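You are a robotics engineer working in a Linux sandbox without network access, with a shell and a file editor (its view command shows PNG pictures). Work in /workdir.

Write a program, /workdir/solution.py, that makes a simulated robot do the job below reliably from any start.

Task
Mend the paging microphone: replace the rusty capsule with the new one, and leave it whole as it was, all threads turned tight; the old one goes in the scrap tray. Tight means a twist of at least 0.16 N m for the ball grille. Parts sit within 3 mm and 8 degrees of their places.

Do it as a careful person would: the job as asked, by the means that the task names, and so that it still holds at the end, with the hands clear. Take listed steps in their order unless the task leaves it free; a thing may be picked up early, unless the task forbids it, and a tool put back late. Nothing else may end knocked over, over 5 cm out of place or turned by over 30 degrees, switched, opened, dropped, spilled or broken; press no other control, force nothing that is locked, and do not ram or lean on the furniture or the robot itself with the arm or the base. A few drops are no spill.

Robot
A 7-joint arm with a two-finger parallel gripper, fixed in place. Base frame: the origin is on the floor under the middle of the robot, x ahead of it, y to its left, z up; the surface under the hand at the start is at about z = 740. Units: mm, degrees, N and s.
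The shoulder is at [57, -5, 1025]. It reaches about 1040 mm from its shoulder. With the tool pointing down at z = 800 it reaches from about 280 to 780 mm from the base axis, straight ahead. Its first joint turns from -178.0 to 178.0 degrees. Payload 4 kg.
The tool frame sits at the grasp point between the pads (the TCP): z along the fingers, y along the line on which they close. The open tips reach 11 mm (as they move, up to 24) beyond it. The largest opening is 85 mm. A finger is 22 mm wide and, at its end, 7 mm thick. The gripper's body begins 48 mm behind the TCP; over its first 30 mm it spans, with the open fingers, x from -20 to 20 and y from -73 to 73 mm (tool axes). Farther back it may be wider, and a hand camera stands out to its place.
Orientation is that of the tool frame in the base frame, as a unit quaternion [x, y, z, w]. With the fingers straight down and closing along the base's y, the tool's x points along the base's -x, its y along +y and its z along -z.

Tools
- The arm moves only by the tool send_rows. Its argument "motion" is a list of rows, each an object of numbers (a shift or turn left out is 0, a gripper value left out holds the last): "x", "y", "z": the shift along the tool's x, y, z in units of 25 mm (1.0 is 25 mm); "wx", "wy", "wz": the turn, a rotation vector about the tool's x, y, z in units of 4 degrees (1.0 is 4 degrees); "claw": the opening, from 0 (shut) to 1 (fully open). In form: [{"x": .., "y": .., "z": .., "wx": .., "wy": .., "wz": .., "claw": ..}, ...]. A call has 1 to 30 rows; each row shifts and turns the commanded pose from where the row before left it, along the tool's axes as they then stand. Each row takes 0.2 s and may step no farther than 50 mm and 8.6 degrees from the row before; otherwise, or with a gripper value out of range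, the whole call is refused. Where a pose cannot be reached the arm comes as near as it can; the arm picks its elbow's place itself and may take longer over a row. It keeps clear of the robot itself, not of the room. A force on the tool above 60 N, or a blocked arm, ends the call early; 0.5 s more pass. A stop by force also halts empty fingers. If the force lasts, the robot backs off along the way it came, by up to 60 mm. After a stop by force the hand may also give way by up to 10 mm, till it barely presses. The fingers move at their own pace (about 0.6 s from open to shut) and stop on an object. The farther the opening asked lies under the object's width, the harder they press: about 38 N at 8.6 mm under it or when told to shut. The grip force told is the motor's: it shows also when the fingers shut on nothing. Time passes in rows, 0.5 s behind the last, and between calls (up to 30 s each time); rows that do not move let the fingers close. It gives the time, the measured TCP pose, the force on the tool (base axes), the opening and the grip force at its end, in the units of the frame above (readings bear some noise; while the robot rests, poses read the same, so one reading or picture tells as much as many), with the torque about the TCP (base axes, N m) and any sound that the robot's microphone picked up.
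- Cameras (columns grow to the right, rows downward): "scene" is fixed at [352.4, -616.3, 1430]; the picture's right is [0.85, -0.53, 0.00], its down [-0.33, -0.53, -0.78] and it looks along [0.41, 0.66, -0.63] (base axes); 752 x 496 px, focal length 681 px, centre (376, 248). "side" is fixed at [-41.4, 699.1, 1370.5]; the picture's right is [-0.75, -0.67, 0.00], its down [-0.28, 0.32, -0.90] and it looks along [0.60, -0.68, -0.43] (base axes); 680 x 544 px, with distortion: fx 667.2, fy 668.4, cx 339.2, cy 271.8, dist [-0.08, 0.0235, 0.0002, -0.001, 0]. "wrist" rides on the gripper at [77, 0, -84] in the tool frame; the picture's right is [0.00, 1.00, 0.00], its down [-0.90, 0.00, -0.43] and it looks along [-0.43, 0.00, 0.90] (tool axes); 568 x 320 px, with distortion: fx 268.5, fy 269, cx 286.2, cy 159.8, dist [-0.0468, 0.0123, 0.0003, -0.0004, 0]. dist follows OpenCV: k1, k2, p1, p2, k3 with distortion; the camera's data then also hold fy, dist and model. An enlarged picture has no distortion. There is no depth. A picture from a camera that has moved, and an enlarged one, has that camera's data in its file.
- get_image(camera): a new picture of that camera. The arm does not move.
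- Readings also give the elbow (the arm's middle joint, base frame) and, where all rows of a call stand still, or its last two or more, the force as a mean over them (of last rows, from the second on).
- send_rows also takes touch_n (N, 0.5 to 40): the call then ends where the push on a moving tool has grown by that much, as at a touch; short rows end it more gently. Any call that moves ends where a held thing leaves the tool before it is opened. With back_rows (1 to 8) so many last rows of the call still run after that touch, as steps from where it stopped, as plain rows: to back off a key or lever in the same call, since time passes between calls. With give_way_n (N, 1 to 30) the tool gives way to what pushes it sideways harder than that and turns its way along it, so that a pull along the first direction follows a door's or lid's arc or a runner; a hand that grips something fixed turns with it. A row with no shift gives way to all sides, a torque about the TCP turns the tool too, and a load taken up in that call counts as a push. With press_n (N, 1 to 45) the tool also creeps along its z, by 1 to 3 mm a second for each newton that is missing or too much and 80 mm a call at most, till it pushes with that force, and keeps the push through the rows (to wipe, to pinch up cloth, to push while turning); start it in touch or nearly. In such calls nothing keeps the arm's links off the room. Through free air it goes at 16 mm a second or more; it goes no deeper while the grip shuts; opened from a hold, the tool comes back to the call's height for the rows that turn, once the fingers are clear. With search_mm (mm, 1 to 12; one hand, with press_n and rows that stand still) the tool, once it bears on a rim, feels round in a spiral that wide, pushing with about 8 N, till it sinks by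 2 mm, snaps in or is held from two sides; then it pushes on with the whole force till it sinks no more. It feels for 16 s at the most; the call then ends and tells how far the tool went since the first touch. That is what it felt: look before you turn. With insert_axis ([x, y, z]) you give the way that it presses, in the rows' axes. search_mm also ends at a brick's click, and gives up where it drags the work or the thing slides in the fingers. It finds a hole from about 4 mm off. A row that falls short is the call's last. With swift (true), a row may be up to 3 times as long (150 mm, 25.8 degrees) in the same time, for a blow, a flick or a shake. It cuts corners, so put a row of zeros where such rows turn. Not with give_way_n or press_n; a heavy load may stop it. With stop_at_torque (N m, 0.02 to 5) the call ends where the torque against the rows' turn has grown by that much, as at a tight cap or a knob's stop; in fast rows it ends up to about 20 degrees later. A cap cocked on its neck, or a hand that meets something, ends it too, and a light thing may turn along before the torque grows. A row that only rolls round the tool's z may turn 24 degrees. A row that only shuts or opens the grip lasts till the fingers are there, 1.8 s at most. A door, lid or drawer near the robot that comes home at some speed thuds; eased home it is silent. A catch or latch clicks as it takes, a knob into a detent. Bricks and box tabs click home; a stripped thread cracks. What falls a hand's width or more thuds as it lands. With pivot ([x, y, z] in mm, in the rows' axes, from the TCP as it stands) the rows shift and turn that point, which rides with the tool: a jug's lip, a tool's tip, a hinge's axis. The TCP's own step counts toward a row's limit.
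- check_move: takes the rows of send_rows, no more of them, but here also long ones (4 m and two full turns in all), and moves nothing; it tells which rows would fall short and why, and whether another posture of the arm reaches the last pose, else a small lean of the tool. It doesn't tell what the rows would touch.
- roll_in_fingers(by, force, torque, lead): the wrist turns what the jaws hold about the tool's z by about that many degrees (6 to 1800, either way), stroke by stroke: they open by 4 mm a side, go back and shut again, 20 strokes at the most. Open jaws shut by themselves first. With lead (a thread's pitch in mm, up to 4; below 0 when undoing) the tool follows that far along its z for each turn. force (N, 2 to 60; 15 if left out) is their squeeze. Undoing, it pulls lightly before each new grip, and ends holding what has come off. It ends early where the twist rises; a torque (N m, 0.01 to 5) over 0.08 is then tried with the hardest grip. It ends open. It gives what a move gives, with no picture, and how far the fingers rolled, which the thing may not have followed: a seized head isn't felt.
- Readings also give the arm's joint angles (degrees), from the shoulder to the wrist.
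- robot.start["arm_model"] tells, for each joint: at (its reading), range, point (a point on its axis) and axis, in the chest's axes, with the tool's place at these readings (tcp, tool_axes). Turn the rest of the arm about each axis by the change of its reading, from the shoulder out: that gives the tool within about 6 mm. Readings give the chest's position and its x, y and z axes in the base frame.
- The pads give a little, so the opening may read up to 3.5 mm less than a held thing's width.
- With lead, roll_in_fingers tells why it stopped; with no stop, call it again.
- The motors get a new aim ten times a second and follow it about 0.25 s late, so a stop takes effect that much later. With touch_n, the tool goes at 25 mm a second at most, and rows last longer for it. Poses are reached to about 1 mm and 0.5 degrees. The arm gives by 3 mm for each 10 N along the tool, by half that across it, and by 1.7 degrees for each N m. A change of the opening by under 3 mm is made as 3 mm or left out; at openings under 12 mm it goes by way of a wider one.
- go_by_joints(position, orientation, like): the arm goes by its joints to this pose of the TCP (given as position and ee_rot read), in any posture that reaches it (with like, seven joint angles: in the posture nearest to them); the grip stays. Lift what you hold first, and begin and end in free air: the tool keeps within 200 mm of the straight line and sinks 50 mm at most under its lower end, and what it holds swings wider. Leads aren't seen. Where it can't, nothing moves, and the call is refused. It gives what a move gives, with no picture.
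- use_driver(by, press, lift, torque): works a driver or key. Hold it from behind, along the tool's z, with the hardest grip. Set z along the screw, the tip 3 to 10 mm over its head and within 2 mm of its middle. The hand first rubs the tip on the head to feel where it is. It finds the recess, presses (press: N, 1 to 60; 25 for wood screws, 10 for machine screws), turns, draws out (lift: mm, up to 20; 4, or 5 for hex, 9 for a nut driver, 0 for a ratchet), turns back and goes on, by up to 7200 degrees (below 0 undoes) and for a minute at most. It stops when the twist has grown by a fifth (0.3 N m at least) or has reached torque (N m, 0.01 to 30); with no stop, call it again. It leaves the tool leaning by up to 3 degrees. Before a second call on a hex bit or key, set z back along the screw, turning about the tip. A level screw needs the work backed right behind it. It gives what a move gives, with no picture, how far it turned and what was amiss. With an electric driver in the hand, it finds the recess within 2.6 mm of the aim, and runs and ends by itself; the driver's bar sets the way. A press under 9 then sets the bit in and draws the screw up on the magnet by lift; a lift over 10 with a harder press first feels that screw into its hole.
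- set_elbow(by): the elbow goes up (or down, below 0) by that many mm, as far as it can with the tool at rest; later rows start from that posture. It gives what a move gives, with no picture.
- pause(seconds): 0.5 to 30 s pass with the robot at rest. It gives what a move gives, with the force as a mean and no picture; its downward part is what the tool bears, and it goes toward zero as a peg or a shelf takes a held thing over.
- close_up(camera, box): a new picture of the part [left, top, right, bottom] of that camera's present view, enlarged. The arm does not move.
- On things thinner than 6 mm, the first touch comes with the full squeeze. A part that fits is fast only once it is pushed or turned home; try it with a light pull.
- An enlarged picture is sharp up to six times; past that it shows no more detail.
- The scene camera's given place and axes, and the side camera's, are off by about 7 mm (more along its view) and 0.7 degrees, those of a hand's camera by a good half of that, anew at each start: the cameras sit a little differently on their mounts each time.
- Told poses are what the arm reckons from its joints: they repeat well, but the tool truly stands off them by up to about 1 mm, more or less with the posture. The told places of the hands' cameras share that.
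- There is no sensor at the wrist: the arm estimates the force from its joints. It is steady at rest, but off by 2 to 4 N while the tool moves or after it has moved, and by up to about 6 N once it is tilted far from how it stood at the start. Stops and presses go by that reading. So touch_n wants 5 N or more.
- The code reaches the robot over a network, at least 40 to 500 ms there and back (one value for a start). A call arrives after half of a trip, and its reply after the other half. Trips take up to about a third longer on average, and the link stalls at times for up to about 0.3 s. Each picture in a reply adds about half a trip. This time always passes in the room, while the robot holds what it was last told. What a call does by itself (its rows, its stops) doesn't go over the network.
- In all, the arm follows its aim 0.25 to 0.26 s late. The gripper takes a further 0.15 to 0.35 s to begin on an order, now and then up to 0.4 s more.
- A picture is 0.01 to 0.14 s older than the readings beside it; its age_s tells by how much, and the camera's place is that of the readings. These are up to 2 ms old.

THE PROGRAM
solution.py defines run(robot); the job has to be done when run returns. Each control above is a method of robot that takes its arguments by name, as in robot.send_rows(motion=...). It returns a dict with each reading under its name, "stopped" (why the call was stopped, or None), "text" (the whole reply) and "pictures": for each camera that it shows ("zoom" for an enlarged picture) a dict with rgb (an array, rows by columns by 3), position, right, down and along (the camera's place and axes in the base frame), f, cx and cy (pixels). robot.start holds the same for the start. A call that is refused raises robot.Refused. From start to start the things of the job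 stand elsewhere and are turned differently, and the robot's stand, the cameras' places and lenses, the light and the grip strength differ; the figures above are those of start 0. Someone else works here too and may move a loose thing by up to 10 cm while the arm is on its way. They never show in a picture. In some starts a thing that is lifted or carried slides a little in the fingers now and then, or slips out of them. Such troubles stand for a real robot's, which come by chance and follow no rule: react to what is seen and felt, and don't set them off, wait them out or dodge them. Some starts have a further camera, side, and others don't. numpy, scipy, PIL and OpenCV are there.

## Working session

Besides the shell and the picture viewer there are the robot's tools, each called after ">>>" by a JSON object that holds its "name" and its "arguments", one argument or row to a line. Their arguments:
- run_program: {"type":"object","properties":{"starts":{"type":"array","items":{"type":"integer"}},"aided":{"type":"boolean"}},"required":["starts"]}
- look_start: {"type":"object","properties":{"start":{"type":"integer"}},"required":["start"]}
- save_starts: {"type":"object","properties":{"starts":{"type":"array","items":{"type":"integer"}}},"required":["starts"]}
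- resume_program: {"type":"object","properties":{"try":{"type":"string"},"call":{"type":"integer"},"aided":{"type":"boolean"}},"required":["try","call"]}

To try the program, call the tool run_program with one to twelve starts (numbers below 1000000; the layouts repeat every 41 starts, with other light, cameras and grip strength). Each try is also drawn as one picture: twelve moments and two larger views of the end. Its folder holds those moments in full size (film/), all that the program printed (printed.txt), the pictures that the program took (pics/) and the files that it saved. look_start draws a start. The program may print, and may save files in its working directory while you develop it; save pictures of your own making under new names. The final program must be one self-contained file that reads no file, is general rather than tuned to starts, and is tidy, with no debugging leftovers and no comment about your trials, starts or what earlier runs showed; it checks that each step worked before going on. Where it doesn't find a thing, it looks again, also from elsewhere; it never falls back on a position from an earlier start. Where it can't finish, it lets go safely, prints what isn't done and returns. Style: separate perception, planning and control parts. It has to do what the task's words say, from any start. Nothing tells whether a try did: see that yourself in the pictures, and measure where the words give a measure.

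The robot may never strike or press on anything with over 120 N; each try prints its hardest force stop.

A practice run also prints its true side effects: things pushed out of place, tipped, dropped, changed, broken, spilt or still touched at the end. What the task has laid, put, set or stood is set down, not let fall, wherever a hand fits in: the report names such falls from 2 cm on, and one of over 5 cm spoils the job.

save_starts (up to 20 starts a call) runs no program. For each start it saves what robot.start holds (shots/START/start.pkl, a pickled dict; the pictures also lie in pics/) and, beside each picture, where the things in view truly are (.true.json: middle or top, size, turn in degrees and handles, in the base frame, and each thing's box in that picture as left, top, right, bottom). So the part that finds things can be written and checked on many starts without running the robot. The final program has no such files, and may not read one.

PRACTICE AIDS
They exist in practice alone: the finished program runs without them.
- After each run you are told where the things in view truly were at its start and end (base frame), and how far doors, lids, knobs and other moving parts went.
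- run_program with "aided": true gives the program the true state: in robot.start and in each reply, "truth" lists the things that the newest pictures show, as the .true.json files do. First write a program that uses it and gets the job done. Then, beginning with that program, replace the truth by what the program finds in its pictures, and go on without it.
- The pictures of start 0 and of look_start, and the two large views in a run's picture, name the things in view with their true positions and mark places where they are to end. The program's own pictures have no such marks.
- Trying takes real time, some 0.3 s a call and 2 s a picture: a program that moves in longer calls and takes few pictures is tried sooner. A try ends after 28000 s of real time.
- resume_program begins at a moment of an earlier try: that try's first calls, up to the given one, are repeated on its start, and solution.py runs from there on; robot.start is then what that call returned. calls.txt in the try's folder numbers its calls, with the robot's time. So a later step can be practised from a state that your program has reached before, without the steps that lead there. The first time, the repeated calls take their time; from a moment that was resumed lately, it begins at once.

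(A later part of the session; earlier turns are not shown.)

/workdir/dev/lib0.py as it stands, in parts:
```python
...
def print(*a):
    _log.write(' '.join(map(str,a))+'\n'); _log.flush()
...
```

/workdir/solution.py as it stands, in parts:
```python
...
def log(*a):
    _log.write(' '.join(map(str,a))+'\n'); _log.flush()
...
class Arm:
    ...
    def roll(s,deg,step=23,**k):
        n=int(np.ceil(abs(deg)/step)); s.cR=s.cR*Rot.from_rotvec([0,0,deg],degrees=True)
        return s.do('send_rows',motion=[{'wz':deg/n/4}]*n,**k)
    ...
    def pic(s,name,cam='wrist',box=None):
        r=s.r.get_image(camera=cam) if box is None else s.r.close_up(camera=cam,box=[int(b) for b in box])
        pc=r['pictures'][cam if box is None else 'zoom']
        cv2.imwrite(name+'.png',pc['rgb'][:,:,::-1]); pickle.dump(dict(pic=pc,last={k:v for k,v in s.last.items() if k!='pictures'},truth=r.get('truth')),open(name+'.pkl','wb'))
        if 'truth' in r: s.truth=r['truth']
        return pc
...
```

```bash
cd /workdir; for s in 1 2 5 7; do echo == $s; grep -v "^send_rows.*\] $" runs/011_start$s/log.txt | grep -v "^go_by\|^chest\|^elbow\|^joint" | sed -e 's/send_rows {} //' -e 's/ q \[[^]]*\]//' -e 's/the force on the tool changed.*/touch/' -e 's/ \[\]//' -e 's/grille //' -e 's/mic //' | tr -d ",'" | awk '{if($1==p && $1!="truth"){$1="|";printf "%s ",$0}else{p=$1;printf "\n%s ",$0}}' | cut -c1-1500; done
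```

```text
== 1

tighten -10.0 Tz 0.22 -90.0 -90.0 50.8 | -13.3 Tz 0.24 -90.0 -90.0 50.1 | -15.6 Tz 0.31 -90.0 -90.0 50.1 | -18.2 Tz 0.52 -91.0 -91.0 50.4 | -21.3 Tz 0.62 -93.0 -93.0 50.4 | -24.3 Tz 0.46 -95.0 -95.0 50.8 | -27.1 Tz 0.66 -96.0 -96.0 50.8 | -30.2 Tz 0.65 -97.0 -97.0 51.2 | -33.5 Tz 0.75 -97.0 -97.0 51.6 | -36.6 Tz 0.49 -98.0 -97.0 51.6 | -39.7 Tz 0.32 -98.0 -98.0 51.6 | -43.0 Tz 0.44 -98.0 -98.0 51.2 | -46.1 Tz 0.1 -98.0 -98.0 51.2 | -49.3 Tz -0.11 -98.0 -98.0 50.4 | -51.8 Tz 0.29 -98.0 -98.0 50.1 | -54.7 Tz 0.58 -99.0 -99.0 50.1 | -57.4 Tz 0.5 -101.0 -101.0 50.1 | -60.7 Tz 0.55 -104.0 -104.0 50.4 | -63.6 Tz 0.4 -106.0 -106.0 50.4 | -66.7 Tz 0.34 -109.0 -109.0 50.4 | -69.6 Tz 0.42 -112.0 -112.0 50.4 | -72.8 Tz 0.41 -115.0 -115.0 50.4 | -75.5 Tz 0.45 -118.0 -117.0 50.4 | -78.9 Tz 0.34 -121.0 -121.0 50.4 | -81.7 Tz 0.56 -123.0 -123.0 50.4 | -84.7 Tz 0.64 -126.0 -126.0 50.4 | -87.2 Tz 0.69 -128.0 -128.0 50.8 | -90.5 Tz 0.64 -131.0 -131.0 50.8 | -93.4 Tz 0.65 -134.0 -134.0 50.8 | -96.5 Tz 0.51 -136.0 -136.0 50.8 
== 2

loosen -18.3 Tz -0.29 -90.0 -90.0 50.5 | -15.4 Tz -0.55 -89.0 -90.0 50.5 | -12.5 Tz -0.35 -86.0 -90.0 50.2 | -9.1 Tz -0.18 -83.0 -90.0 50.2 | -6.1 Tz -0.35 -80.0 -90.0 50.2 | -3.3 Tz -0.35 -77.0 -90.0 50.2 | -0.2 Tz -0.3 -74.0 -90.0 50.2 | 2.7 Tz -0.33 -71.0 -90.0 50.2 | 6.0 Tz -0.25 -68.0 -90.0 50.2 | 9.1 Tz -0.03 -65.0 -90.0 50.2 | 12.0 Tz -0.17 -62.0 -90.0 50.2 | 14.9 Tz -0.24 -59.0 -90.0 50.2 | 17.9 Tz -0.18 -56.0 -90.0 50.2 | 20.9 Tz -0.04 -53.0 -90.0 50.2 
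free 78.3 Tz 0.15 4.0 -90.0 50.2 | 75.4 Tz -0.09 2.0 -90.0 50.2 | 72.2 Tz 0.03 -2.0 -90.0 50.2 
roll_in_fingers {by: 720 force: 30 lead: 1.0 torque: 0.22} t 56.3 p [634.5 -221.2 868.1] F [-0.3 -0.3 -0.5] T [-0.02 0.11 -0.19] w 74.1 0.1 the twist at the wrist rose to the torque asked for fingers rolled: 71.0 strokes: 3 
finger_force: 0.1 
fingers rolled: 71.0 
strokes: 3 
stopped: the twist at the wrist rose to the torque asked for 
   truth ([635.0 -220.0 863.0] -84.0 0 in hand [0.3 -1.3 5.1]) 
   truth paging ([635.0 -220.0 797.0] -90.0 0 in hand [0.5 -1.3 71.1]) 
more -9.8 Tz 0.2 -85.0 -90.0 50.2 | -11.7 Tz 0.14 -87.0 -90.0 50.2 | -13.8 Tz 0.18 -89.0 -90.0 50.2 | -15.3 Tz 0.5 -90.0 -90.0 50.2 | -17.0 Tz 0.6 -90.0 -90.0 50.5 | -19.3 Tz 0.61 -90.0 -90.0 50.9 | -21.3 Tz 0.56 -90.0 -90.0 50.9 | -23.3 Tz 0.56 -90.0 -90.0 51.3 
loosen -21.8 Tz -0.31 -90.0 -90.0 51.3 | -18.5 Tz -0.16 -90.0 -90.0 50.5 | -15.7 Tz -0.45 -87.0 -90.0 50.5 | -13.0 Tz -0.18 -85.0 -90.0 50.5 | -9.9 Tz -0.23 -82.0 -90.0 50.5 | -6.7 Tz -0.28 -78.0 -90.0 50.5 | -3.7 Tz -0.17 -75.0 -90.0 50.5 | -0.5 Tz -0.15 -72.0 -90.0 50.5 | 2.3 Tz -0.14 -69.0 -90.0 50.5 | 5.3 Tz -0.11 -66.0 -90.0 50.5 | 8.5 Tz -0.27 -63.0 -90.0 50.5 | 11.7 Tz 0.02 -60.0 -90.0 50.5 | 14.7 Tz 0.11 -57.0 -90.0 50.5 | 17.5 Tz -0.03 -54.0 -90.0 50.5 
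== 5

send_rows {touch_n: 5} t 77.0 p [535.3 -51.3 769.2] F [0.4 0.9 0.1] T [0.01 0.12 0.13] w 50.0 33.1 stopped in row 5: touch 
fpull 876.0 875.4 -0.77 26.4 | 877.0 876.4 -1.08 26.4 | 878.0 877.4 -1.3 26.4 | 879.0 878.3 -1.34 26.4 | 880.0 879.4 -1.74 26.4 | 881.0 880.5 -1.74 26.4 | 882.0 881.4 -1.89 26.4 
   truth foam ([685.0 -120.0 868.0] -89.0 0 in hand [0.5 0.6 13.4]) 
   truth rusty ([685.0 -120.0 855.0] -90.0 0 in hand [0.5 0.6 26.4]) 
   truth foam ([685.0 -119.0 901.0] -89.0 0 in hand [0.2 -0.2 13.9]) 
   truth rusty ([685.0 -120.0 855.0] -90.0 0 in hand [0.3 0.5 59.9]) 
fpush 882.5 881.5 -0.72 26.4 | 881.0 880.5 -0.26 26.4 | 879.5 878.5 -0.71 26.4 | 878.0 877.4 -0.97 26.4 | 876.5 875.5 -0.79 26.4 | 875.0 874.4 -0.71 26.4 | 873.5 874.0 1.83 26.4 | 872.0 874.0 3.67 26.4 | 870.5 873.3 4.62 26.4 | 869.0 872.5 4.89 26.4 | 867.5 868.4 3.12 26.4 
   truth foam ([685.0 -120.0 861.0] -87.0 1 in hand [0.1 0.6 7.4]) 
send_rows {touch_n: 5} t 123.7 p [685.2 -120.3 897.8] F [0.3 1.3 0.4] T [-0.06 0.13 0.14] w 0.0 23.4 stopped in row 7: touch 
ftop 895.3 897.8 2.37 0.0 | 892.8 898.0 6.84 0.0 | 890.3 897.9 9.86 0.0 | 887.8 897.8 13.71 0.0 | 885.3 897.8 16.34 0.0 | 882.8 897.9 20.19 0.0 | 880.3 897.9 22.84 0.0 
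   truth foam ([685.0 -120.0 860.0] -87.0 0 in hand [-0.6 0.0 49.9]) 
fpull 876.0 876.1 -0.45 26.0 | 877.0 877.3 -1.26 26.0 | 878.0 878.4 -1.35 26.0 | 879.0 879.5 -1.22 26.0 | 880.0 880.6 -1.14 26.0 | 881.0 881.6 -0.84 26.0 | 882.0 882.4 -1.39 26.0 
   truth foam ([686.0 -120.0 901.0] -86.0 0 in hand [0.4 -0.0 14.5]) 
   truth rusty ([686.0 -120.0 855.0] -90.0 0 in hand [0.3 -0.1 60.5]) 
cpull 877.0 875.9 -0.12 19.6 | 878.0 878.0 -0.53 19.6 [heard: pop] | 879.0 879.0 -0.86 19.6 | 880.0 879.8 -0.64 19.6 | 881.0 880.9 -1.43 19.6 | 882.0 881.8 -1.84 19.6 | 883.0 882.7 -1.68 19.6 
cpush 873.5 877.1 4.02 19.6 | 871.0 877.1 7.93 19.6 | 868.5 877.0 10.66 19.6 | 866.0 877.2 14.77 19.6 | 863.5 877.1 17.24 19.6 | 861.0 876.7 19.56 19.6 | 858.5 874.6 21.01 19.6 [heard: snap] | 856.0 873.7 22.45 19.6 | 853.5 871.4 23.48 19.6 | 851.0 869.6 24.01 19.6 
cpull 870.6 869.6 -2.07 19.6 | 871.6 871.5 -2.74 19.6 [heard: pop] | 872.6 872.6 -1.16 19.6 | 873.6 873.6 -1.12 19.6 | 874.6 874.5 -1.14 19.6 | 875.6 876.1 -1.46 19.6 | 876.6 876.9 -1.65 19.6 
== 7

send_rows {touch_n: 5} t 71.0 p [433.6 -48.2 769.5] F [1.0 0.3 2.4] T [-0.08 0.17 0.02] w 49.7 35.6 stopped in row 5: touch 
fpull 876.0 876.2 -1.28 26.5 | 877.0 877.3 -1.77 26.5 | 878.0 878.3 -1.96 26.5 | 879.0 879.2 -1.66 26.5 | 880.0 880.4 -1.34 26.5 | 881.0 881.4 -1.48 26.5 | 882.0 882.3 -1.83 26.5 
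   truth foam ([585.0 -120.0 868.0] -90.0 0 in hand [-0.1 -0.4 14.3]) 
   truth rusty ([585.0 -120.0 855.0] -90.0 0 in hand [0.1 -0.3 27.3]) 
   truth foam ([584.0 -121.0 901.0] -88.0 1 in hand [-0.3 -0.1 14.2]) 
   truth rusty ([585.0 -120.0 855.0] -90.0 0 in hand [1.0 -0.9 60.2]) 
fpush 882.5 882.3 1.41 26.0 | 881.0 880.4 1.57 26.5 | 879.5 879.4 1.52 26.5 | 878.0 878.3 1.17 26.5 | 876.5 876.3 1.78 26.5 | 875.0 875.2 2.08 26.5 | 873.5 873.9 4.37 26.0 | 872.0 872.6 4.49 26.0 | 870.5 871.4 4.32 26.0 | 869.0 869.3 4.06 26.0 | 867.5 868.8 5.38 26.0 
   truth foam ([585.0 -121.0 861.0] -88.0 0 in hand [1.3 0.5 7.8]) 
send_rows {touch_n: 5} t 115.0 p [586.1 -120.4 898.4] F [0.8 0.1 0.9] T [-0.08 -0.01 0.01] w 0.0 26.6 stopped in row 6: touch 
ftop 895.9 898.6 4.78 0.0 | 893.4 898.5 8.28 0.0 | 890.9 898.4 12.94 0.0 | 888.4 898.3 16.22 0.0 | 885.9 898.3 19.11 0.0 | 883.4 898.2 24.01 0.0 | 880.9 898.2 27.3 0.0 
   truth foam ([584.0 -120.0 860.0] -87.0 0 in hand [1.0 1.0 49.7]) 
fpull 876.0 875.7 -0.58 26.5 | 877.0 876.7 -1.06 26.5 | 878.0 878.0 -1.34 26.5 | 879.0 878.8 -1.39 26.5 | 880.0 879.9 -1.69 26.5 | 881.0 880.7 -1.45 26.5 | 882.0 881.8 -1.44 26.5 
   truth foam ([585.0 -119.0 900.0] -89.0 1 in hand [1.4 0.0 14.8]) 
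   truth rusty ([585.0 -120.0 855.0] -90.0 0 in hand [2.1 1.3 59.8]) 
cpull 877.0 876.2 1.32 19.5 | 878.0 877.4 0.4 19.5 [heard: pop] | 879.0 878.5 -0.94 19.5 | 880.0 879.4 -1.0 19.5 | 881.0 880.5 -1.32 19.5 | 882.0 881.4 -1.21 19.5 | 883.0 882.1 -1.49 19.5 
cpush 873.5 877.2 6.5 19.5 | 871.0 877.1 9.46 19.5 | 868.5 877.1 14.38 19.5 | 866.0 877.0 17.82 19.5 | 863.5 875.3 19.98 19.5 [heard: snap] | 861.0 875.1 22.72 19.5 | 858.5 873.2 23.36 19.5 | 856.0 871.0 24.43 19.5 | 853.5 870.2 26.31 19.5 | 851.0 870.2 30.52 19.5 
t 178.3 p [585.3 -119.6 870.3] F [2.3 -1.7 -0.8] T [-0.2 -0.16 0.08] w 19.5 37.3  heard: pop 
cpull 871.2 870.4 -2.59 19.5 | 872.2 872.3 -0.8 19.5 | 873.2 872.3 -2.36 19.5 | 874.2 872.9 -3.43 19.5 | 875.2 873.9 -3.5 19.5 | 876.2 876.1 -1.08 19.5 | 877.2 877.2 -1.85 19.5 
```

```bash
cd /workdir
mkdir -p dev/src; cat > dev/p0.py <<'E'
import numpy as np, cv2, pickle
from scipy.spatial.transform import Rotation as Rot
from scipy.optimize import least_squares
UP=np.array([0,0,1.])
def unit(v):
    v=np.asarray(v,float); return v/np.linalg.norm(v,axis=-1,keepdims=True)
def basis(axis):
    a=unit(axis); u=unit(np.cross(a,[0.3,0.9,0.01]) if abs(a[2])>0.7 else np.cross(a,UP)); return np.column_stack([u,np.cross(a,u),a])
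class View:
    def __init__(s,pic,mount=np.zeros(6)):
        s.rgb=pic['rgb'].astype(np.float32); s.pic=pic
        s.told=np.array(pic['position'],float),np.column_stack([pic['right'],pic['down'],pic['along']])
        s.f=np.array([pic['f'],pic.get('fy',pic['f'])]); s.c=np.array([pic['cx'],pic['cy']]); s.dist=pic.get('dist'); s.size=np.array(s.rgb.shape[1::-1])
        s.remount(mount); s.cache={}
    def remount(s,m):
        s.origin=s.told[0]+s.told[1]@m[:3]; s.axes=s.told[1]@Rot.from_rotvec(m[3:],degrees=True).as_matrix()
    def project(s,P):
        q=(P-s.origin)@s.axes; x=q[...,:2]/np.maximum(q[...,2:],1e-3)
        if s.dist is not None:
            r2=np.minimum((x*x).sum(-1,keepdims=True),2.5); x=x*(1+s.dist[0]*r2+s.dist[1]*r2*r2)
        return x*s.f+s.c-PIX
    def scale(s,P): return s.f[0]/np.linalg.norm(P-s.origin)
    def evidence(s,fn):
        if fn not in s.cache: s.cache[fn]=fn(s)
        return s.cache[fn]
PIX=0.5
def sample(img,uv):
    uv=uv.astype(np.float32); sh=uv.shape[:-1]; uv=uv.reshape(-1,sh[-1],2)
    return cv2.remap(img,uv[...,0],uv[...,1],cv2.INTER_LINEAR,borderMode=cv2.BORDER_REPLICATE).reshape(sh+img.shape[2:])
def soft(v): return cv2.GaussianBlur(v.rgb,(0,0),1.0)
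def darkness(v): return -np.log(v.evidence(soft)[...,1:].mean(-1)+12)
def blueness(v):
    r,g,b=np.moveaxis(v.evidence(soft),-1,0); return (b-0.5*(r+g))/(b+0.5*(r+g)+16)
def yellowness(v):
    r,g,b=np.moveaxis(v.evidence(soft),-1,0); return (np.minimum(r,1.3*g)-b)/(r+b+16)
ANG=np.linspace(0,2*np.pi,72,endpoint=False); RING=np.column_stack([np.cos(ANG),np.sin(ANG),0*ANG])
def silhouette(profile,view,centre,axis,n=100):
    P=np.concatenate([RING*r+[0,0,z] for r,z in profile])@basis(axis).T+centre
    uv=view.project(P); k=cv2.convexHull(uv.astype(np.float32),returnPoints=False).ravel(); k=np.r_[k,k[0]]
    run=np.r_[0,np.cumsum(np.linalg.norm(np.diff(uv[k],axis=0),axis=1))]
    t=np.linspace(0,run[-1],n,endpoint=False)
    Q=np.column_stack([np.interp(t,run,P[k,i]) for i in range(3)])
    N=unit(np.cross(np.roll(Q,-1,0)-np.roll(Q,1,0),Q-view.origin)); N*=np.sign(((Q-centre)*N).sum(1))[:,None]
    return Q,N
def band(r,z0,z1,view,centre,axis):
    B=basis(axis); eye=(view.origin-centre)@B; mid=np.arctan2(eye[1],eye[0]); half=np.arccos(min(0.99,r/np.hypot(*eye[:2])))
    t=mid+np.linspace(-0.9,0.9,30)*half; arc=np.column_stack([np.cos(t),np.sin(t),0*t])
    P=[arc*r+[0,0,z0],arc*r+[0,0,z1]]; T=np.cross([0,0,1.],arc)
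    N=[unit(np.cross(T,p-eye)) for p in P]; N=[n*np.sign(n[:,2:])*sg for n,sg in zip(N,(-1,1))]
    for sg in (-1,1):
        d=np.array([np.cos(mid+sg*half),np.sin(mid+sg*half),0]); zs=np.linspace(z0+1,z1-1,12)
        P.append(d*r+np.outer(zs,[0,0,1])); N.append(np.tile(d,(12,1)))
    return np.concatenate(P)@B.T+centre,np.concatenate(N)@B.T
def find_edges(view,ev,P,N,reach,least):
    uv=view.project(P); d=view.project(P+0.2*N)-uv; sc=np.linalg.norm(d,axis=1)/0.2; n=unit(d); k=np.median(sc)
    R=int(max(3,reach*k)); w=max(2,int(round(0.5*k))); t=np.arange(-R-w,R+w+1)
    pts=uv[:,None]+n[:,None]*t[:,None]; prof=sample(view.evidence(ev),pts)
    c=np.concatenate([np.zeros((len(P),1)),np.cumsum(prof,1)],1); i=np.arange(w,len(t)-w)
    step=((c[:,i]-c[:,i-w])-(c[:,i+w+1]-c[:,i+1]))/w
    j=np.clip(step.argmax(1),1,len(i)-2); a=np.arange(len(P)); s0,s1,s2=step[a,j-1],step[a,j],step[a,j+1]
    off=t[i[j]]+np.clip(0.5*(s0-s2)/np.minimum(s0-2*s1+s2,-1e-9),-1,1)
    e=uv+n*off[:,None]; inside=((e>3)&(e<view.size-4)).all(1)
    return e,n,sc,inside&(s1>least),inside
def load(f,m=np.zeros(6)):
    d=pickle.load(open(f,'rb')); v=View(d['pic'],m); v.truth={t['name']:t for t in d['truth'] or [] if 'centre' in t}
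    v.p=np.array(d['last']['position']); v.R=Rot.from_quat(d['last']['ee_rot']).as_matrix(); v.w=d['last']['gripper_width']; return v
def draw(v,P,e=None,ok=None,ev=None):
    im=(255*(v.rgb[:,:,::-1]/255)**0.7).astype(np.uint8).copy()
    if ev is not None: x=v.evidence(ev); im=cv2.cvtColor(cv2.normalize(x,None,0,255,cv2.NORM_MINMAX).astype(np.uint8),cv2.COLOR_GRAY2BGR)
    for u in v.project(P): cv2.circle(im,tuple((u*8).astype(int)),8,(0,255,255),-1,cv2.LINE_AA,3)
    if e is not None:
        for u in e[ok]: cv2.circle(im,tuple((u*8).astype(int)),8,(0,0,255),-1,cv2.LINE_AA,3)
    return im
def speckle(v):
    k=v.f[0]/v.range
    g=np.log(cv2.GaussianBlur(v.rgb.mean(-1),(0,0),max(0.6,0.2*k))+12)
    disc=lambda mm: cv2.getStructuringElement(cv2.MORPH_ELLIPSE,(2*max(1,int(round(mm*k/2)))+1,)*2)
    rough=cv2.morphologyEx(g,cv2.MORPH_CLOSE,disc(4))-cv2.morphologyEx(g,cv2.MORPH_OPEN,disc(4))
    return np.minimum(cv2.morphologyEx(cv2.morphologyEx(rough,cv2.MORPH_CLOSE,disc(3)),cv2.MORPH_OPEN,disc(6)),0.3)
def tile(ims,n,w,out='dev/m.png'):
    h=int(w*ims[0].shape[0]/ims[0].shape[1]); ims=[cv2.resize(i,(w,h),interpolation=cv2.INTER_AREA) for i in ims]
    while len(ims)%n: ims.append(ims[0]*0)
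    cv2.imwrite(out,np.vstack([np.hstack(ims[i:i+n]) for i in range(0,len(ims),n)]))
E
cat > dev/t1.py <<'E'
import sys; sys.path.insert(0,'dev')
from p0 import *
ims=[]
for s in (1,2,4,20):
    for n,ev in (('calz1',speckle),('gpark',speckle),('ga',speckle),('fa',yellowness),('cap1',blueness)):
        v=load(f'runs/009_start{s}/{n}.pkl'); v.range=np.linalg.norm(v.truth['ball grille']['centre']-v.origin) if ev is speckle else 0
        ims.append(draw(v,np.zeros((0,3)),ev=ev))
        x=v.evidence(ev); print(s,n,np.round(np.percentile(x,[5,50,97]),2),end=' | ')
    print()
tile(ims,5,380)
E
python3 dev/t1.py
```

```text
1 calz1 [0.02 0.03 0.3 ] | 1 gpark [0.02 0.03 0.3 ] | 1 ga [0.01 0.05 0.3 ] | 1 fa [-0.03  0.05  0.42] | 1 cap1 [-0.38 -0.04  0.2 ] | 
2 calz1 [0.03 0.05 0.3 ] | 2 gpark [0.03 0.04 0.3 ] | 2 ga [0.03 0.08 0.3 ] | 2 fa [-0.06  0.05  0.4 ] | 2 cap1 [-0.07  0.03  0.22] | 
4 calz1 [0.03 0.05 0.3 ] | 4 gpark [0.04 0.05 0.3 ] | 4 ga [0.03 0.08 0.3 ] | 4 fa [-0.06  0.03  0.38] | 4 cap1 [-0.03  0.04  0.17] | 
20 calz1 [0.03 0.04 0.3 ] | 20 gpark [0.03 0.04 0.3 ] | 20 ga [0.02 0.07 0.3 ] | 20 fa [-0.02  0.08  0.43] | 20 cap1 [-0.09 -0.    0.17] | 
```

View /workdir/dev/m.png

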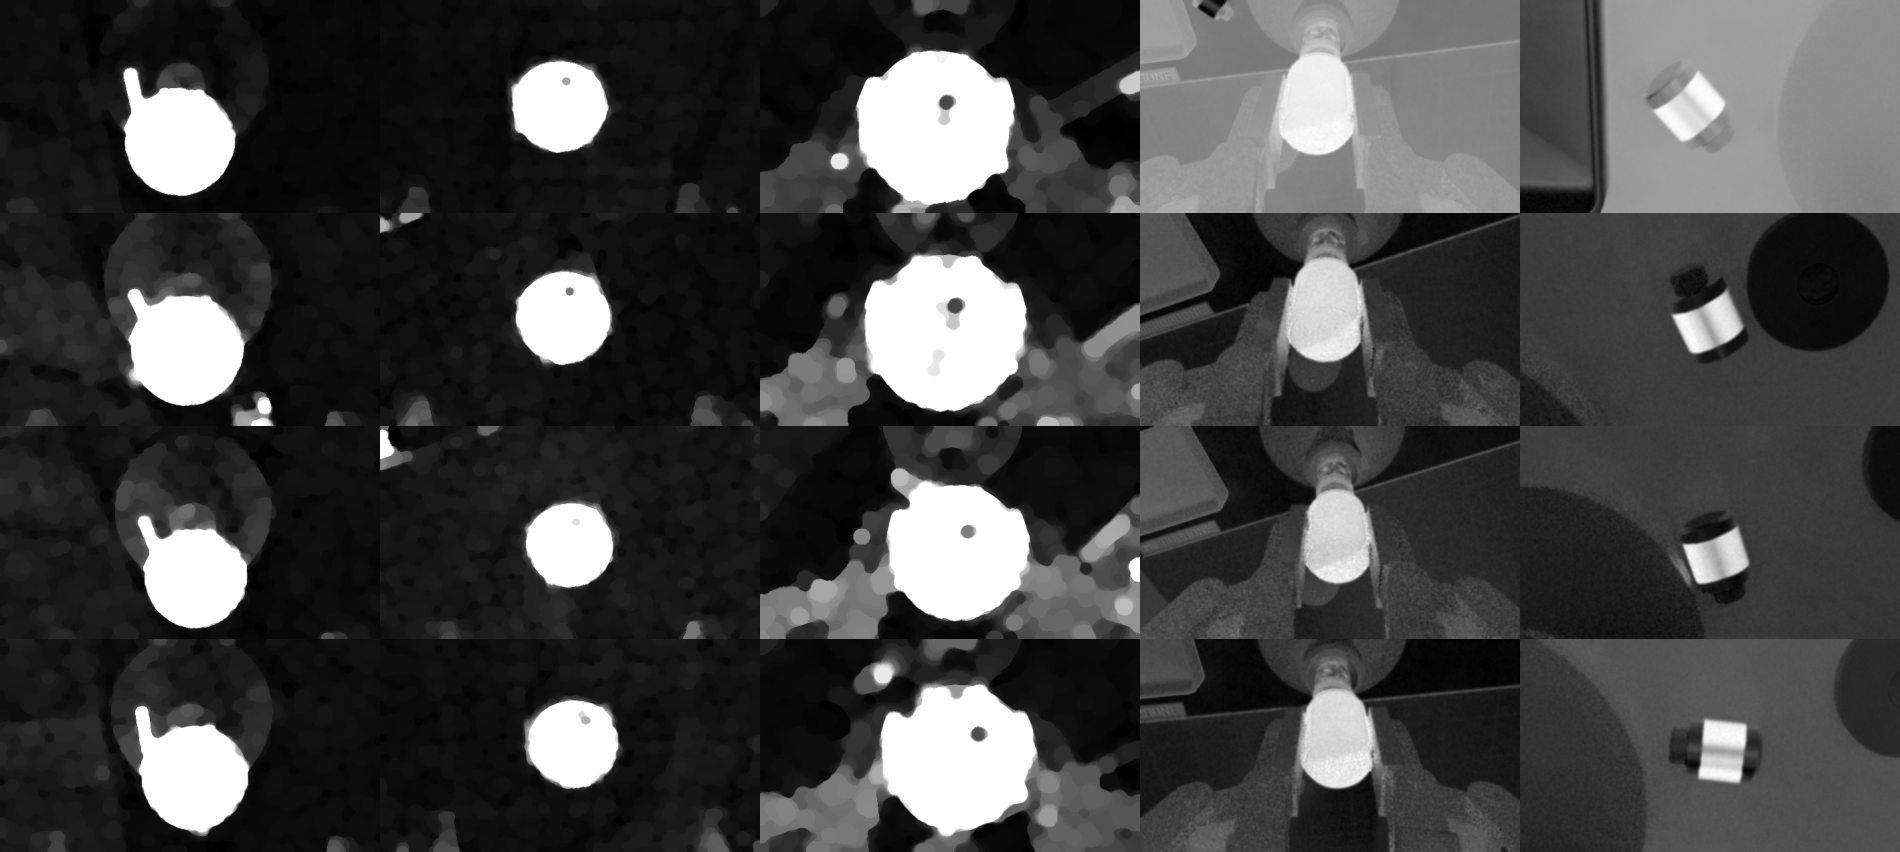

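```bash
cd /workdir && ls dev runs && cat dev/lib1.py && cat dev/p0.py && cat dev/kin.py
```

```text
dev:
e1.py
e2.py
e3.py
e4.py
e5.py
e6.py
e7.py
e8.py
kin.py
lib0.py
lib1.py
m.png
m2.png
mm.py
mont.py
ov.py
p0.py
scene0.png
scene1.png
side0.png
side1.png
src
summ.py
t1.py
wrist0.png
wrist1.png

runs:
003_start0
004_start5
005_start5
006_start5
007_start5
008_start5
009_start1
009_start2
009_start20
009_start26
009_start33
009_start4
010_start5
011_start1
011_start2
011_start5
011_start7
import numpy as np, cv2, pickle, time
from scipy.spatial.transform import Rotation as Rot
_log=open('log.txt','w')
def log(*a):
    _log.write(' '.join(map(str,a))+'\n'); _log.flush()
def down(h): return Rot.from_euler('z',h,degrees=True)*Rot.from_quat([1,0,0,0])
def azim(p): return np.degrees(np.arctan2(p[1],p[0]-60))
class Arm:
    def __init__(s,robot):
        s.r=robot; s.last=robot.start; s.sync(); s.fc=dict(robot.start.get('pictures',{})); s.truth=robot.start.get('truth')
        c=dict(robot.get_image(camera='wrist')['pictures']['wrist'])
        c['position']=s.R.inv().apply(c['position']-s.p)
        for k in ('right','down','along'): c[k]=s.R.inv().apply(c[k])
        s.c0=c
    def sync(s): s.cp=s.p; s.cR=s.R
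    @property
    def p(s): return np.array(s.last['position'],float)
    @property
    def R(s): return Rot.from_quat(s.last['ee_rot'])
    def do(s,name,**k):
        r=getattr(s.r,name)(**k)
        if 'position' in r: s.last=r
        kk={a:b for a,b in k.items() if a not in('motion','position','orientation','like')}
        extra=[l for l in r['text'].split('\n') if not l.startswith(('t:','position','ee_rot','force:','ft_torque','gripper_w','finger_f','joint ang','elbow','chest','joints allow','mean force','stopped'))]
        log(name,kk,'t',r.get('t'),'p',r.get('position'),'F',r.get('force'),'T',r.get('ft_torque'),'w',r.get('gripper_width'),r.get('finger_force'),'q',np.round(r.get('joint angles')).astype(int).tolist(),str(r.get('stopped') or '')[:90],*extra)
        if name!='send_rows' or r['stopped'] or 'press_n' in k: s.sync()
        return r
    def rows(s,p,R=None,claw=None,step=30,turn=8):
        p0,R0=s.cp,s.cR
        R=R0 if R is None else R
        d=np.array(p,float)-p0; rv=(R0.inv()*R).as_rotvec(degrees=True)
        n=max(1,int(np.ceil(max(np.linalg.norm(d)/step,np.linalg.norm(rv)/turn))))
        out=[]
        for i in range(n):
            Ri=R0*Rot.from_rotvec(rv*i/n,degrees=True)
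            row=dict(zip(['x','y','z','wx','wy','wz'],map(float,[*Ri.inv().apply(d/n)/25,*rv/n/4])))
            if claw is not None: row['claw']=float(claw/85)
            out.append(row)
        s.cp,s.cR=np.array(p,float),R
        return out
    def move(s,p,R=None,claw=None,step=30,turn=8,**k):
        rows=s.rows(p,R,claw,step,turn)
        while rows:
            r=s.do('send_rows',motion=rows[:30],**k); rows=rows[30:]
            if r['stopped']: break
        return r
    def roll(s,deg,step=23,**k):
        n=int(np.ceil(abs(deg)/step)); s.cR=s.cR*Rot.from_rotvec([0,0,deg],degrees=True)
        return s.do('send_rows',motion=[{'wz':deg/n/4}]*n,**k)
    def grip(s,mm): return s.do('send_rows',motion=[{'claw':mm/85}])
    def pic(s,name,cam='wrist',box=None):
        r=s.r.get_image(camera=cam) if box is None else s.r.close_up(camera=cam,box=[int(b) for b in box])
        pc=r['pictures'][cam if box is None else 'zoom']
        cv2.imwrite(name+'.png',pc['rgb'][:,:,::-1]); pickle.dump(dict(pic=pc,last={k:v for k,v in s.last.items() if k!='pictures'},truth=r.get('truth')),open(name+'.pkl','wb'))
        if 'truth' in r: s.truth=r['truth']
        return pc
    def zoom(s,name,cam,P,half):
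        if cam=='wrist':
            c=dict(s.c0); c['position']=s.R.apply(c['position'])+s.p
            for k in ('right','down','along'): c[k]=s.R.apply(c[k])
        else:
            if cam not in s.fc: s.fc[cam]=s.r.get_image(camera=cam)['pictures'][cam]
            c=s.fc[cam]
        d=np.array(P,float)-c['position']; z=d@c['along']
        u=c['cx']+c['f']*(d@c['right'])/z; v=c['cy']+c['f']*(d@c['down'])/z; h=half*c['f']/z
        H,W=c['rgb'].shape[:2]
        return s.pic(name,cam,[max(0,u-h),max(0,v-h),min(W,u+h),min(H,v+h)])
    def thing(s,name):
        for t in s.truth:
            if name in t['name'] and 'centre' in t: return t
    def at(s,name): return np.array(s.thing(name)['centre'])
    def show(s,name):
        t=s.thing(name)
        log('   truth',name,t and (t['centre'],t['yaw'],t['tilt'],'in hand',np.round(s.R.inv().apply(t['centre']-s.p),1).tolist()))
import numpy as np, cv2, pickle
from scipy.spatial.transform import Rotation as Rot
from scipy.optimize import least_squares
UP=np.array([0,0,1.])
def unit(v):
    v=np.asarray(v,float); return v/np.linalg.norm(v,axis=-1,keepdims=True)
def basis(axis):
    a=unit(axis); u=unit(np.cross(a,[0.3,0.9,0.01]) if abs(a[2])>0.7 else np.cross(a,UP)); return np.column_stack([u,np.cross(a,u),a])
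class View:
    def __init__(s,pic,mount=np.zeros(6)):
        s.rgb=pic['rgb'].astype(np.float32); s.pic=pic
        s.told=np.array(pic['position'],float),np.column_stack([pic['right'],pic['down'],pic['along']])
        s.f=np.array([pic['f'],pic.get('fy',pic['f'])]); s.c=np.array([pic['cx'],pic['cy']]); s.dist=pic.get('dist'); s.size=np.array(s.rgb.shape[1::-1])
        s.remount(mount); s.cache={}
    def remount(s,m):
        s.origin=s.told[0]+s.told[1]@m[:3]; s.axes=s.told[1]@Rot.from_rotvec(m[3:],degrees=True).as_matrix()
    def project(s,P):
        q=(P-s.origin)@s.axes; x=q[...,:2]/np.maximum(q[...,2:],1e-3)
        if s.dist is not None:
            r2=np.minimum((x*x).sum(-1,keepdims=True),2.5); x=x*(1+s.dist[0]*r2+s.dist[1]*r2*r2)
        return x*s.f+s.c-PIX
    def scale(s,P): return s.f[0]/np.linalg.norm(P-s.origin)
    def evidence(s,fn):
        if fn not in s.cache: s.cache[fn]=fn(s)
        return s.cache[fn]
PIX=0.5
def sample(img,uv):
    uv=uv.astype(np.float32); sh=uv.shape[:-1]; uv=uv.reshape(-1,sh[-1],2)
    return cv2.remap(img,uv[...,0],uv[...,1],cv2.INTER_LINEAR,borderMode=cv2.BORDER_REPLICATE).reshape(sh+img.shape[2:])
def soft(v): return cv2.GaussianBlur(v.rgb,(0,0),1.0)
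def darkness(v): return -np.log(v.evidence(soft)[...,1:].mean(-1)+12)
def blueness(v):
    r,g,b=np.moveaxis(v.evidence(soft),-1,0); return (b-0.5*(r+g))/(b+0.5*(r+g)+16)
def yellowness(v):
    r,g,b=np.moveaxis(v.evidence(soft),-1,0); return (np.minimum(r,1.3*g)-b)/(r+b+16)
ANG=np.linspace(0,2*np.pi,72,endpoint=False); RING=np.column_stack([np.cos(ANG),np.sin(ANG),0*ANG])
def silhouette(profile,view,centre,axis,n=100):
    P=np.concatenate([RING*r+[0,0,z] for r,z in profile])@basis(axis).T+centre
    uv=view.project(P); k=cv2.convexHull(uv.astype(np.float32),returnPoints=False).ravel(); k=np.r_[k,k[0]]
    run=np.r_[0,np.cumsum(np.linalg.norm(np.diff(uv[k],axis=0),axis=1))]
    t=np.linspace(0,run[-1],n,endpoint=False)
    Q=np.column_stack([np.interp(t,run,P[k,i]) for i in range(3)])
    N=unit(np.cross(np.roll(Q,-1,0)-np.roll(Q,1,0),Q-view.origin)); N*=np.sign(((Q-centre)*N).sum(1))[:,None]
    return Q,N
def band(r,z0,z1,view,centre,axis):
    B=basis(axis); eye=(view.origin-centre)@B; mid=np.arctan2(eye[1],eye[0]); half=np.arccos(min(0.99,r/np.hypot(*eye[:2])))
    t=mid+np.linspace(-0.9,0.9,30)*half; arc=np.column_stack([np.cos(t),np.sin(t),0*t])
    P=[arc*r+[0,0,z0],arc*r+[0,0,z1]]; T=np.cross([0,0,1.],arc)
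    N=[unit(np.cross(T,p-eye)) for p in P]; N=[n*np.sign(n[:,2:])*sg for n,sg in zip(N,(-1,1))]
    for sg in (-1,1):
        d=np.array([np.cos(mid+sg*half),np.sin(mid+sg*half),0]); zs=np.linspace(z0+1,z1-1,12)
        P.append(d*r+np.outer(zs,[0,0,1])); N.append(np.tile(d,(12,1)))
    return np.concatenate(P)@B.T+centre,np.concatenate(N)@B.T
def find_edges(view,ev,P,N,reach,least):
    uv=view.project(P); d=view.project(P+0.2*N)-uv; sc=np.linalg.norm(d,axis=1)/0.2; n=unit(d); k=np.median(sc)
    R=int(max(3,reach*k)); w=max(2,int(round(0.5*k))); t=np.arange(-R-w,R+w+1)
    pts=uv[:,None]+n[:,None]*t[:,None]; prof=sample(view.evidence(ev),pts)
    c=np.concatenate([np.zeros((len(P),1)),np.cumsum(prof,1)],1); i=np.arange(w,len(t)-w)
    step=((c[:,i]-c[:,i-w])-(c[:,i+w+1]-c[:,i+1]))/w
    j=np.clip(step.argmax(1),1,len(i)-2); a=np.arange(len(P)); s0,s1,s2=step[a,j-1],step[a,j],step[a,j+1]
    off=t[i[j]]+np.clip(0.5*(s0-s2)/np.minimum(s0-2*s1+s2,-1e-9),-1,1)
    e=uv+n*off[:,None]; inside=((e>3)&(e<view.size-4)).all(1)
    return e,n,sc,inside&(s1>least),inside
def load(f,m=np.zeros(6)):
    d=pickle.load(open(f,'rb')); v=View(d['pic'],m); v.truth={t['name']:t for t in d['truth'] or [] if 'centre' in t}
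    v.p=np.array(d['last']['position']); v.R=Rot.from_quat(d['last']['ee_rot']).as_matrix(); v.w=d['last']['gripper_width']; return v
def draw(v,P,e=None,ok=None,ev=None):
    im=(255*(v.rgb[:,:,::-1]/255)**0.7).astype(np.uint8).copy()
    if ev is not None: x=v.evidence(ev); im=cv2.cvtColor(cv2.normalize(x,None,0,255,cv2.NORM_MINMAX).astype(np.uint8),cv2.COLOR_GRAY2BGR)
    for u in v.project(P): cv2.circle(im,tuple((u*8).astype(int)),8,(0,255,255),-1,cv2.LINE_AA,3)
    if e is not None:
        for u in e[ok]: cv2.circle(im,tuple((u*8).astype(int)),8,(0,0,255),-1,cv2.LINE_AA,3)
    return im
def speckle(v):
    k=v.f[0]/v.range
    g=np.log(cv2.GaussianBlur(v.rgb.mean(-1),(0,0),max(0.6,0.2*k))+12)
    disc=lambda mm: cv2.getStructuringElement(cv2.MORPH_ELLIPSE,(2*max(1,int(round(mm*k/2)))+1,)*2)
    rough=cv2.morphologyEx(g,cv2.MORPH_CLOSE,disc(4))-cv2.morphologyEx(g,cv2.MORPH_OPEN,disc(4))
    return np.minimum(cv2.morphologyEx(cv2.morphologyEx(rough,cv2.MORPH_CLOSE,disc(3)),cv2.MORPH_OPEN,disc(6)),0.3)
def tile(ims,n,w,out='dev/m.png'):
    h=int(w*ims[0].shape[0]/ims[0].shape[1]); ims=[cv2.resize(i,(w,h),interpolation=cv2.INTER_AREA) for i in ims]
    while len(ims)%n: ims.append(ims[0]*0)
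    cv2.imwrite(out,np.vstack([np.hstack(ims[i:i+n]) for i in range(0,len(ims),n)]))
import numpy as np, pickle
from scipy.spatial.transform import Rotation as Rot
from scipy.optimize import least_squares
class Kin:
    def __init__(s,start):
        m=start['arm_model']; A=np.array(start['chest axes']).T; o=np.array(start['chest position'])
        s.q0=np.array(m['at']); s.pt=np.array(m['point'])@A.T+o; s.ax=np.array(m['axis'])@A.T; s.ax/=np.linalg.norm(s.ax,axis=1)[:,None]
        s.tcp=A@np.array(m['tcp'])+o; s.R=A@np.array(m['tool_axes']).T; s.rng=np.array(m['range'])
    def fk(s,q):
        R=np.eye(3); t=np.zeros(3); P=[]; Ax=[]
        Rs=Rot.from_rotvec(s.ax*np.radians(np.array(q)-s.q0)[:,None]).as_matrix()
        for i in range(7):
            P.append(R@s.pt[i]+t); Ax.append(R@s.ax[i])
            t=t+R@(s.pt[i]-Rs[i]@s.pt[i]); R=R@Rs[i]
        return R@s.tcp+t, R@s.R, np.array(P), np.array(Ax)
    def ik(s,p,R,like,w=0.02):
        def res(q):
            a,B,_,_=s.fk(q)
            return np.r_[a-p, 300*Rot.from_matrix(B@R.T).as_rotvec(), w*(q-like)]
        r=least_squares(res,np.clip(like,s.rng[:,0]+6,s.rng[:,1]-6),bounds=(s.rng[:,0]+5,s.rng[:,1]-5))
        return r.x, np.linalg.norm(r.fun[:6])
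if __name__=='__main__':
    k=Kin(pickle.load(open('shots/0/start.pkl','rb')))
    np.set_printoptions(precision=0,suppress=True,linewidth=200)
    print(k.fk([0,30,0,70,0,80,0])[:2])
    for mic in [(535,-70),(535,-220),(585,-270),(635,-120),(735,-70),(685,-220)]:
        print(mic)
        for hd in (-90,-75,-60,-45,-30,0,20,40):
            z=np.array([np.cos(np.radians(hd)),np.sin(np.radians(hd)),0]); x=np.array([0,0,1.]); R=np.c_[x,np.cross(z,x),z]
            p=np.r_[mic,863]-15*z
            best=None
            for j5 in (-90,90,0):
              for j6 in (-70,70):
                w=p-310*z
                like=np.array([np.degrees(np.arctan2(w[1],w[0])),60,0,100,j5,j6,0])
                q,e=k.ik(p,R,like)
                if e<1: 
                    c=np.abs(q[2])+0.3*abs(q[6])+0.3*abs(q[4])
                    if best is None or c<best[0]: best=(c,q)
            if best: print('  ',hd,best[1],'elbow',k.fk(best[1])[2][3])
```

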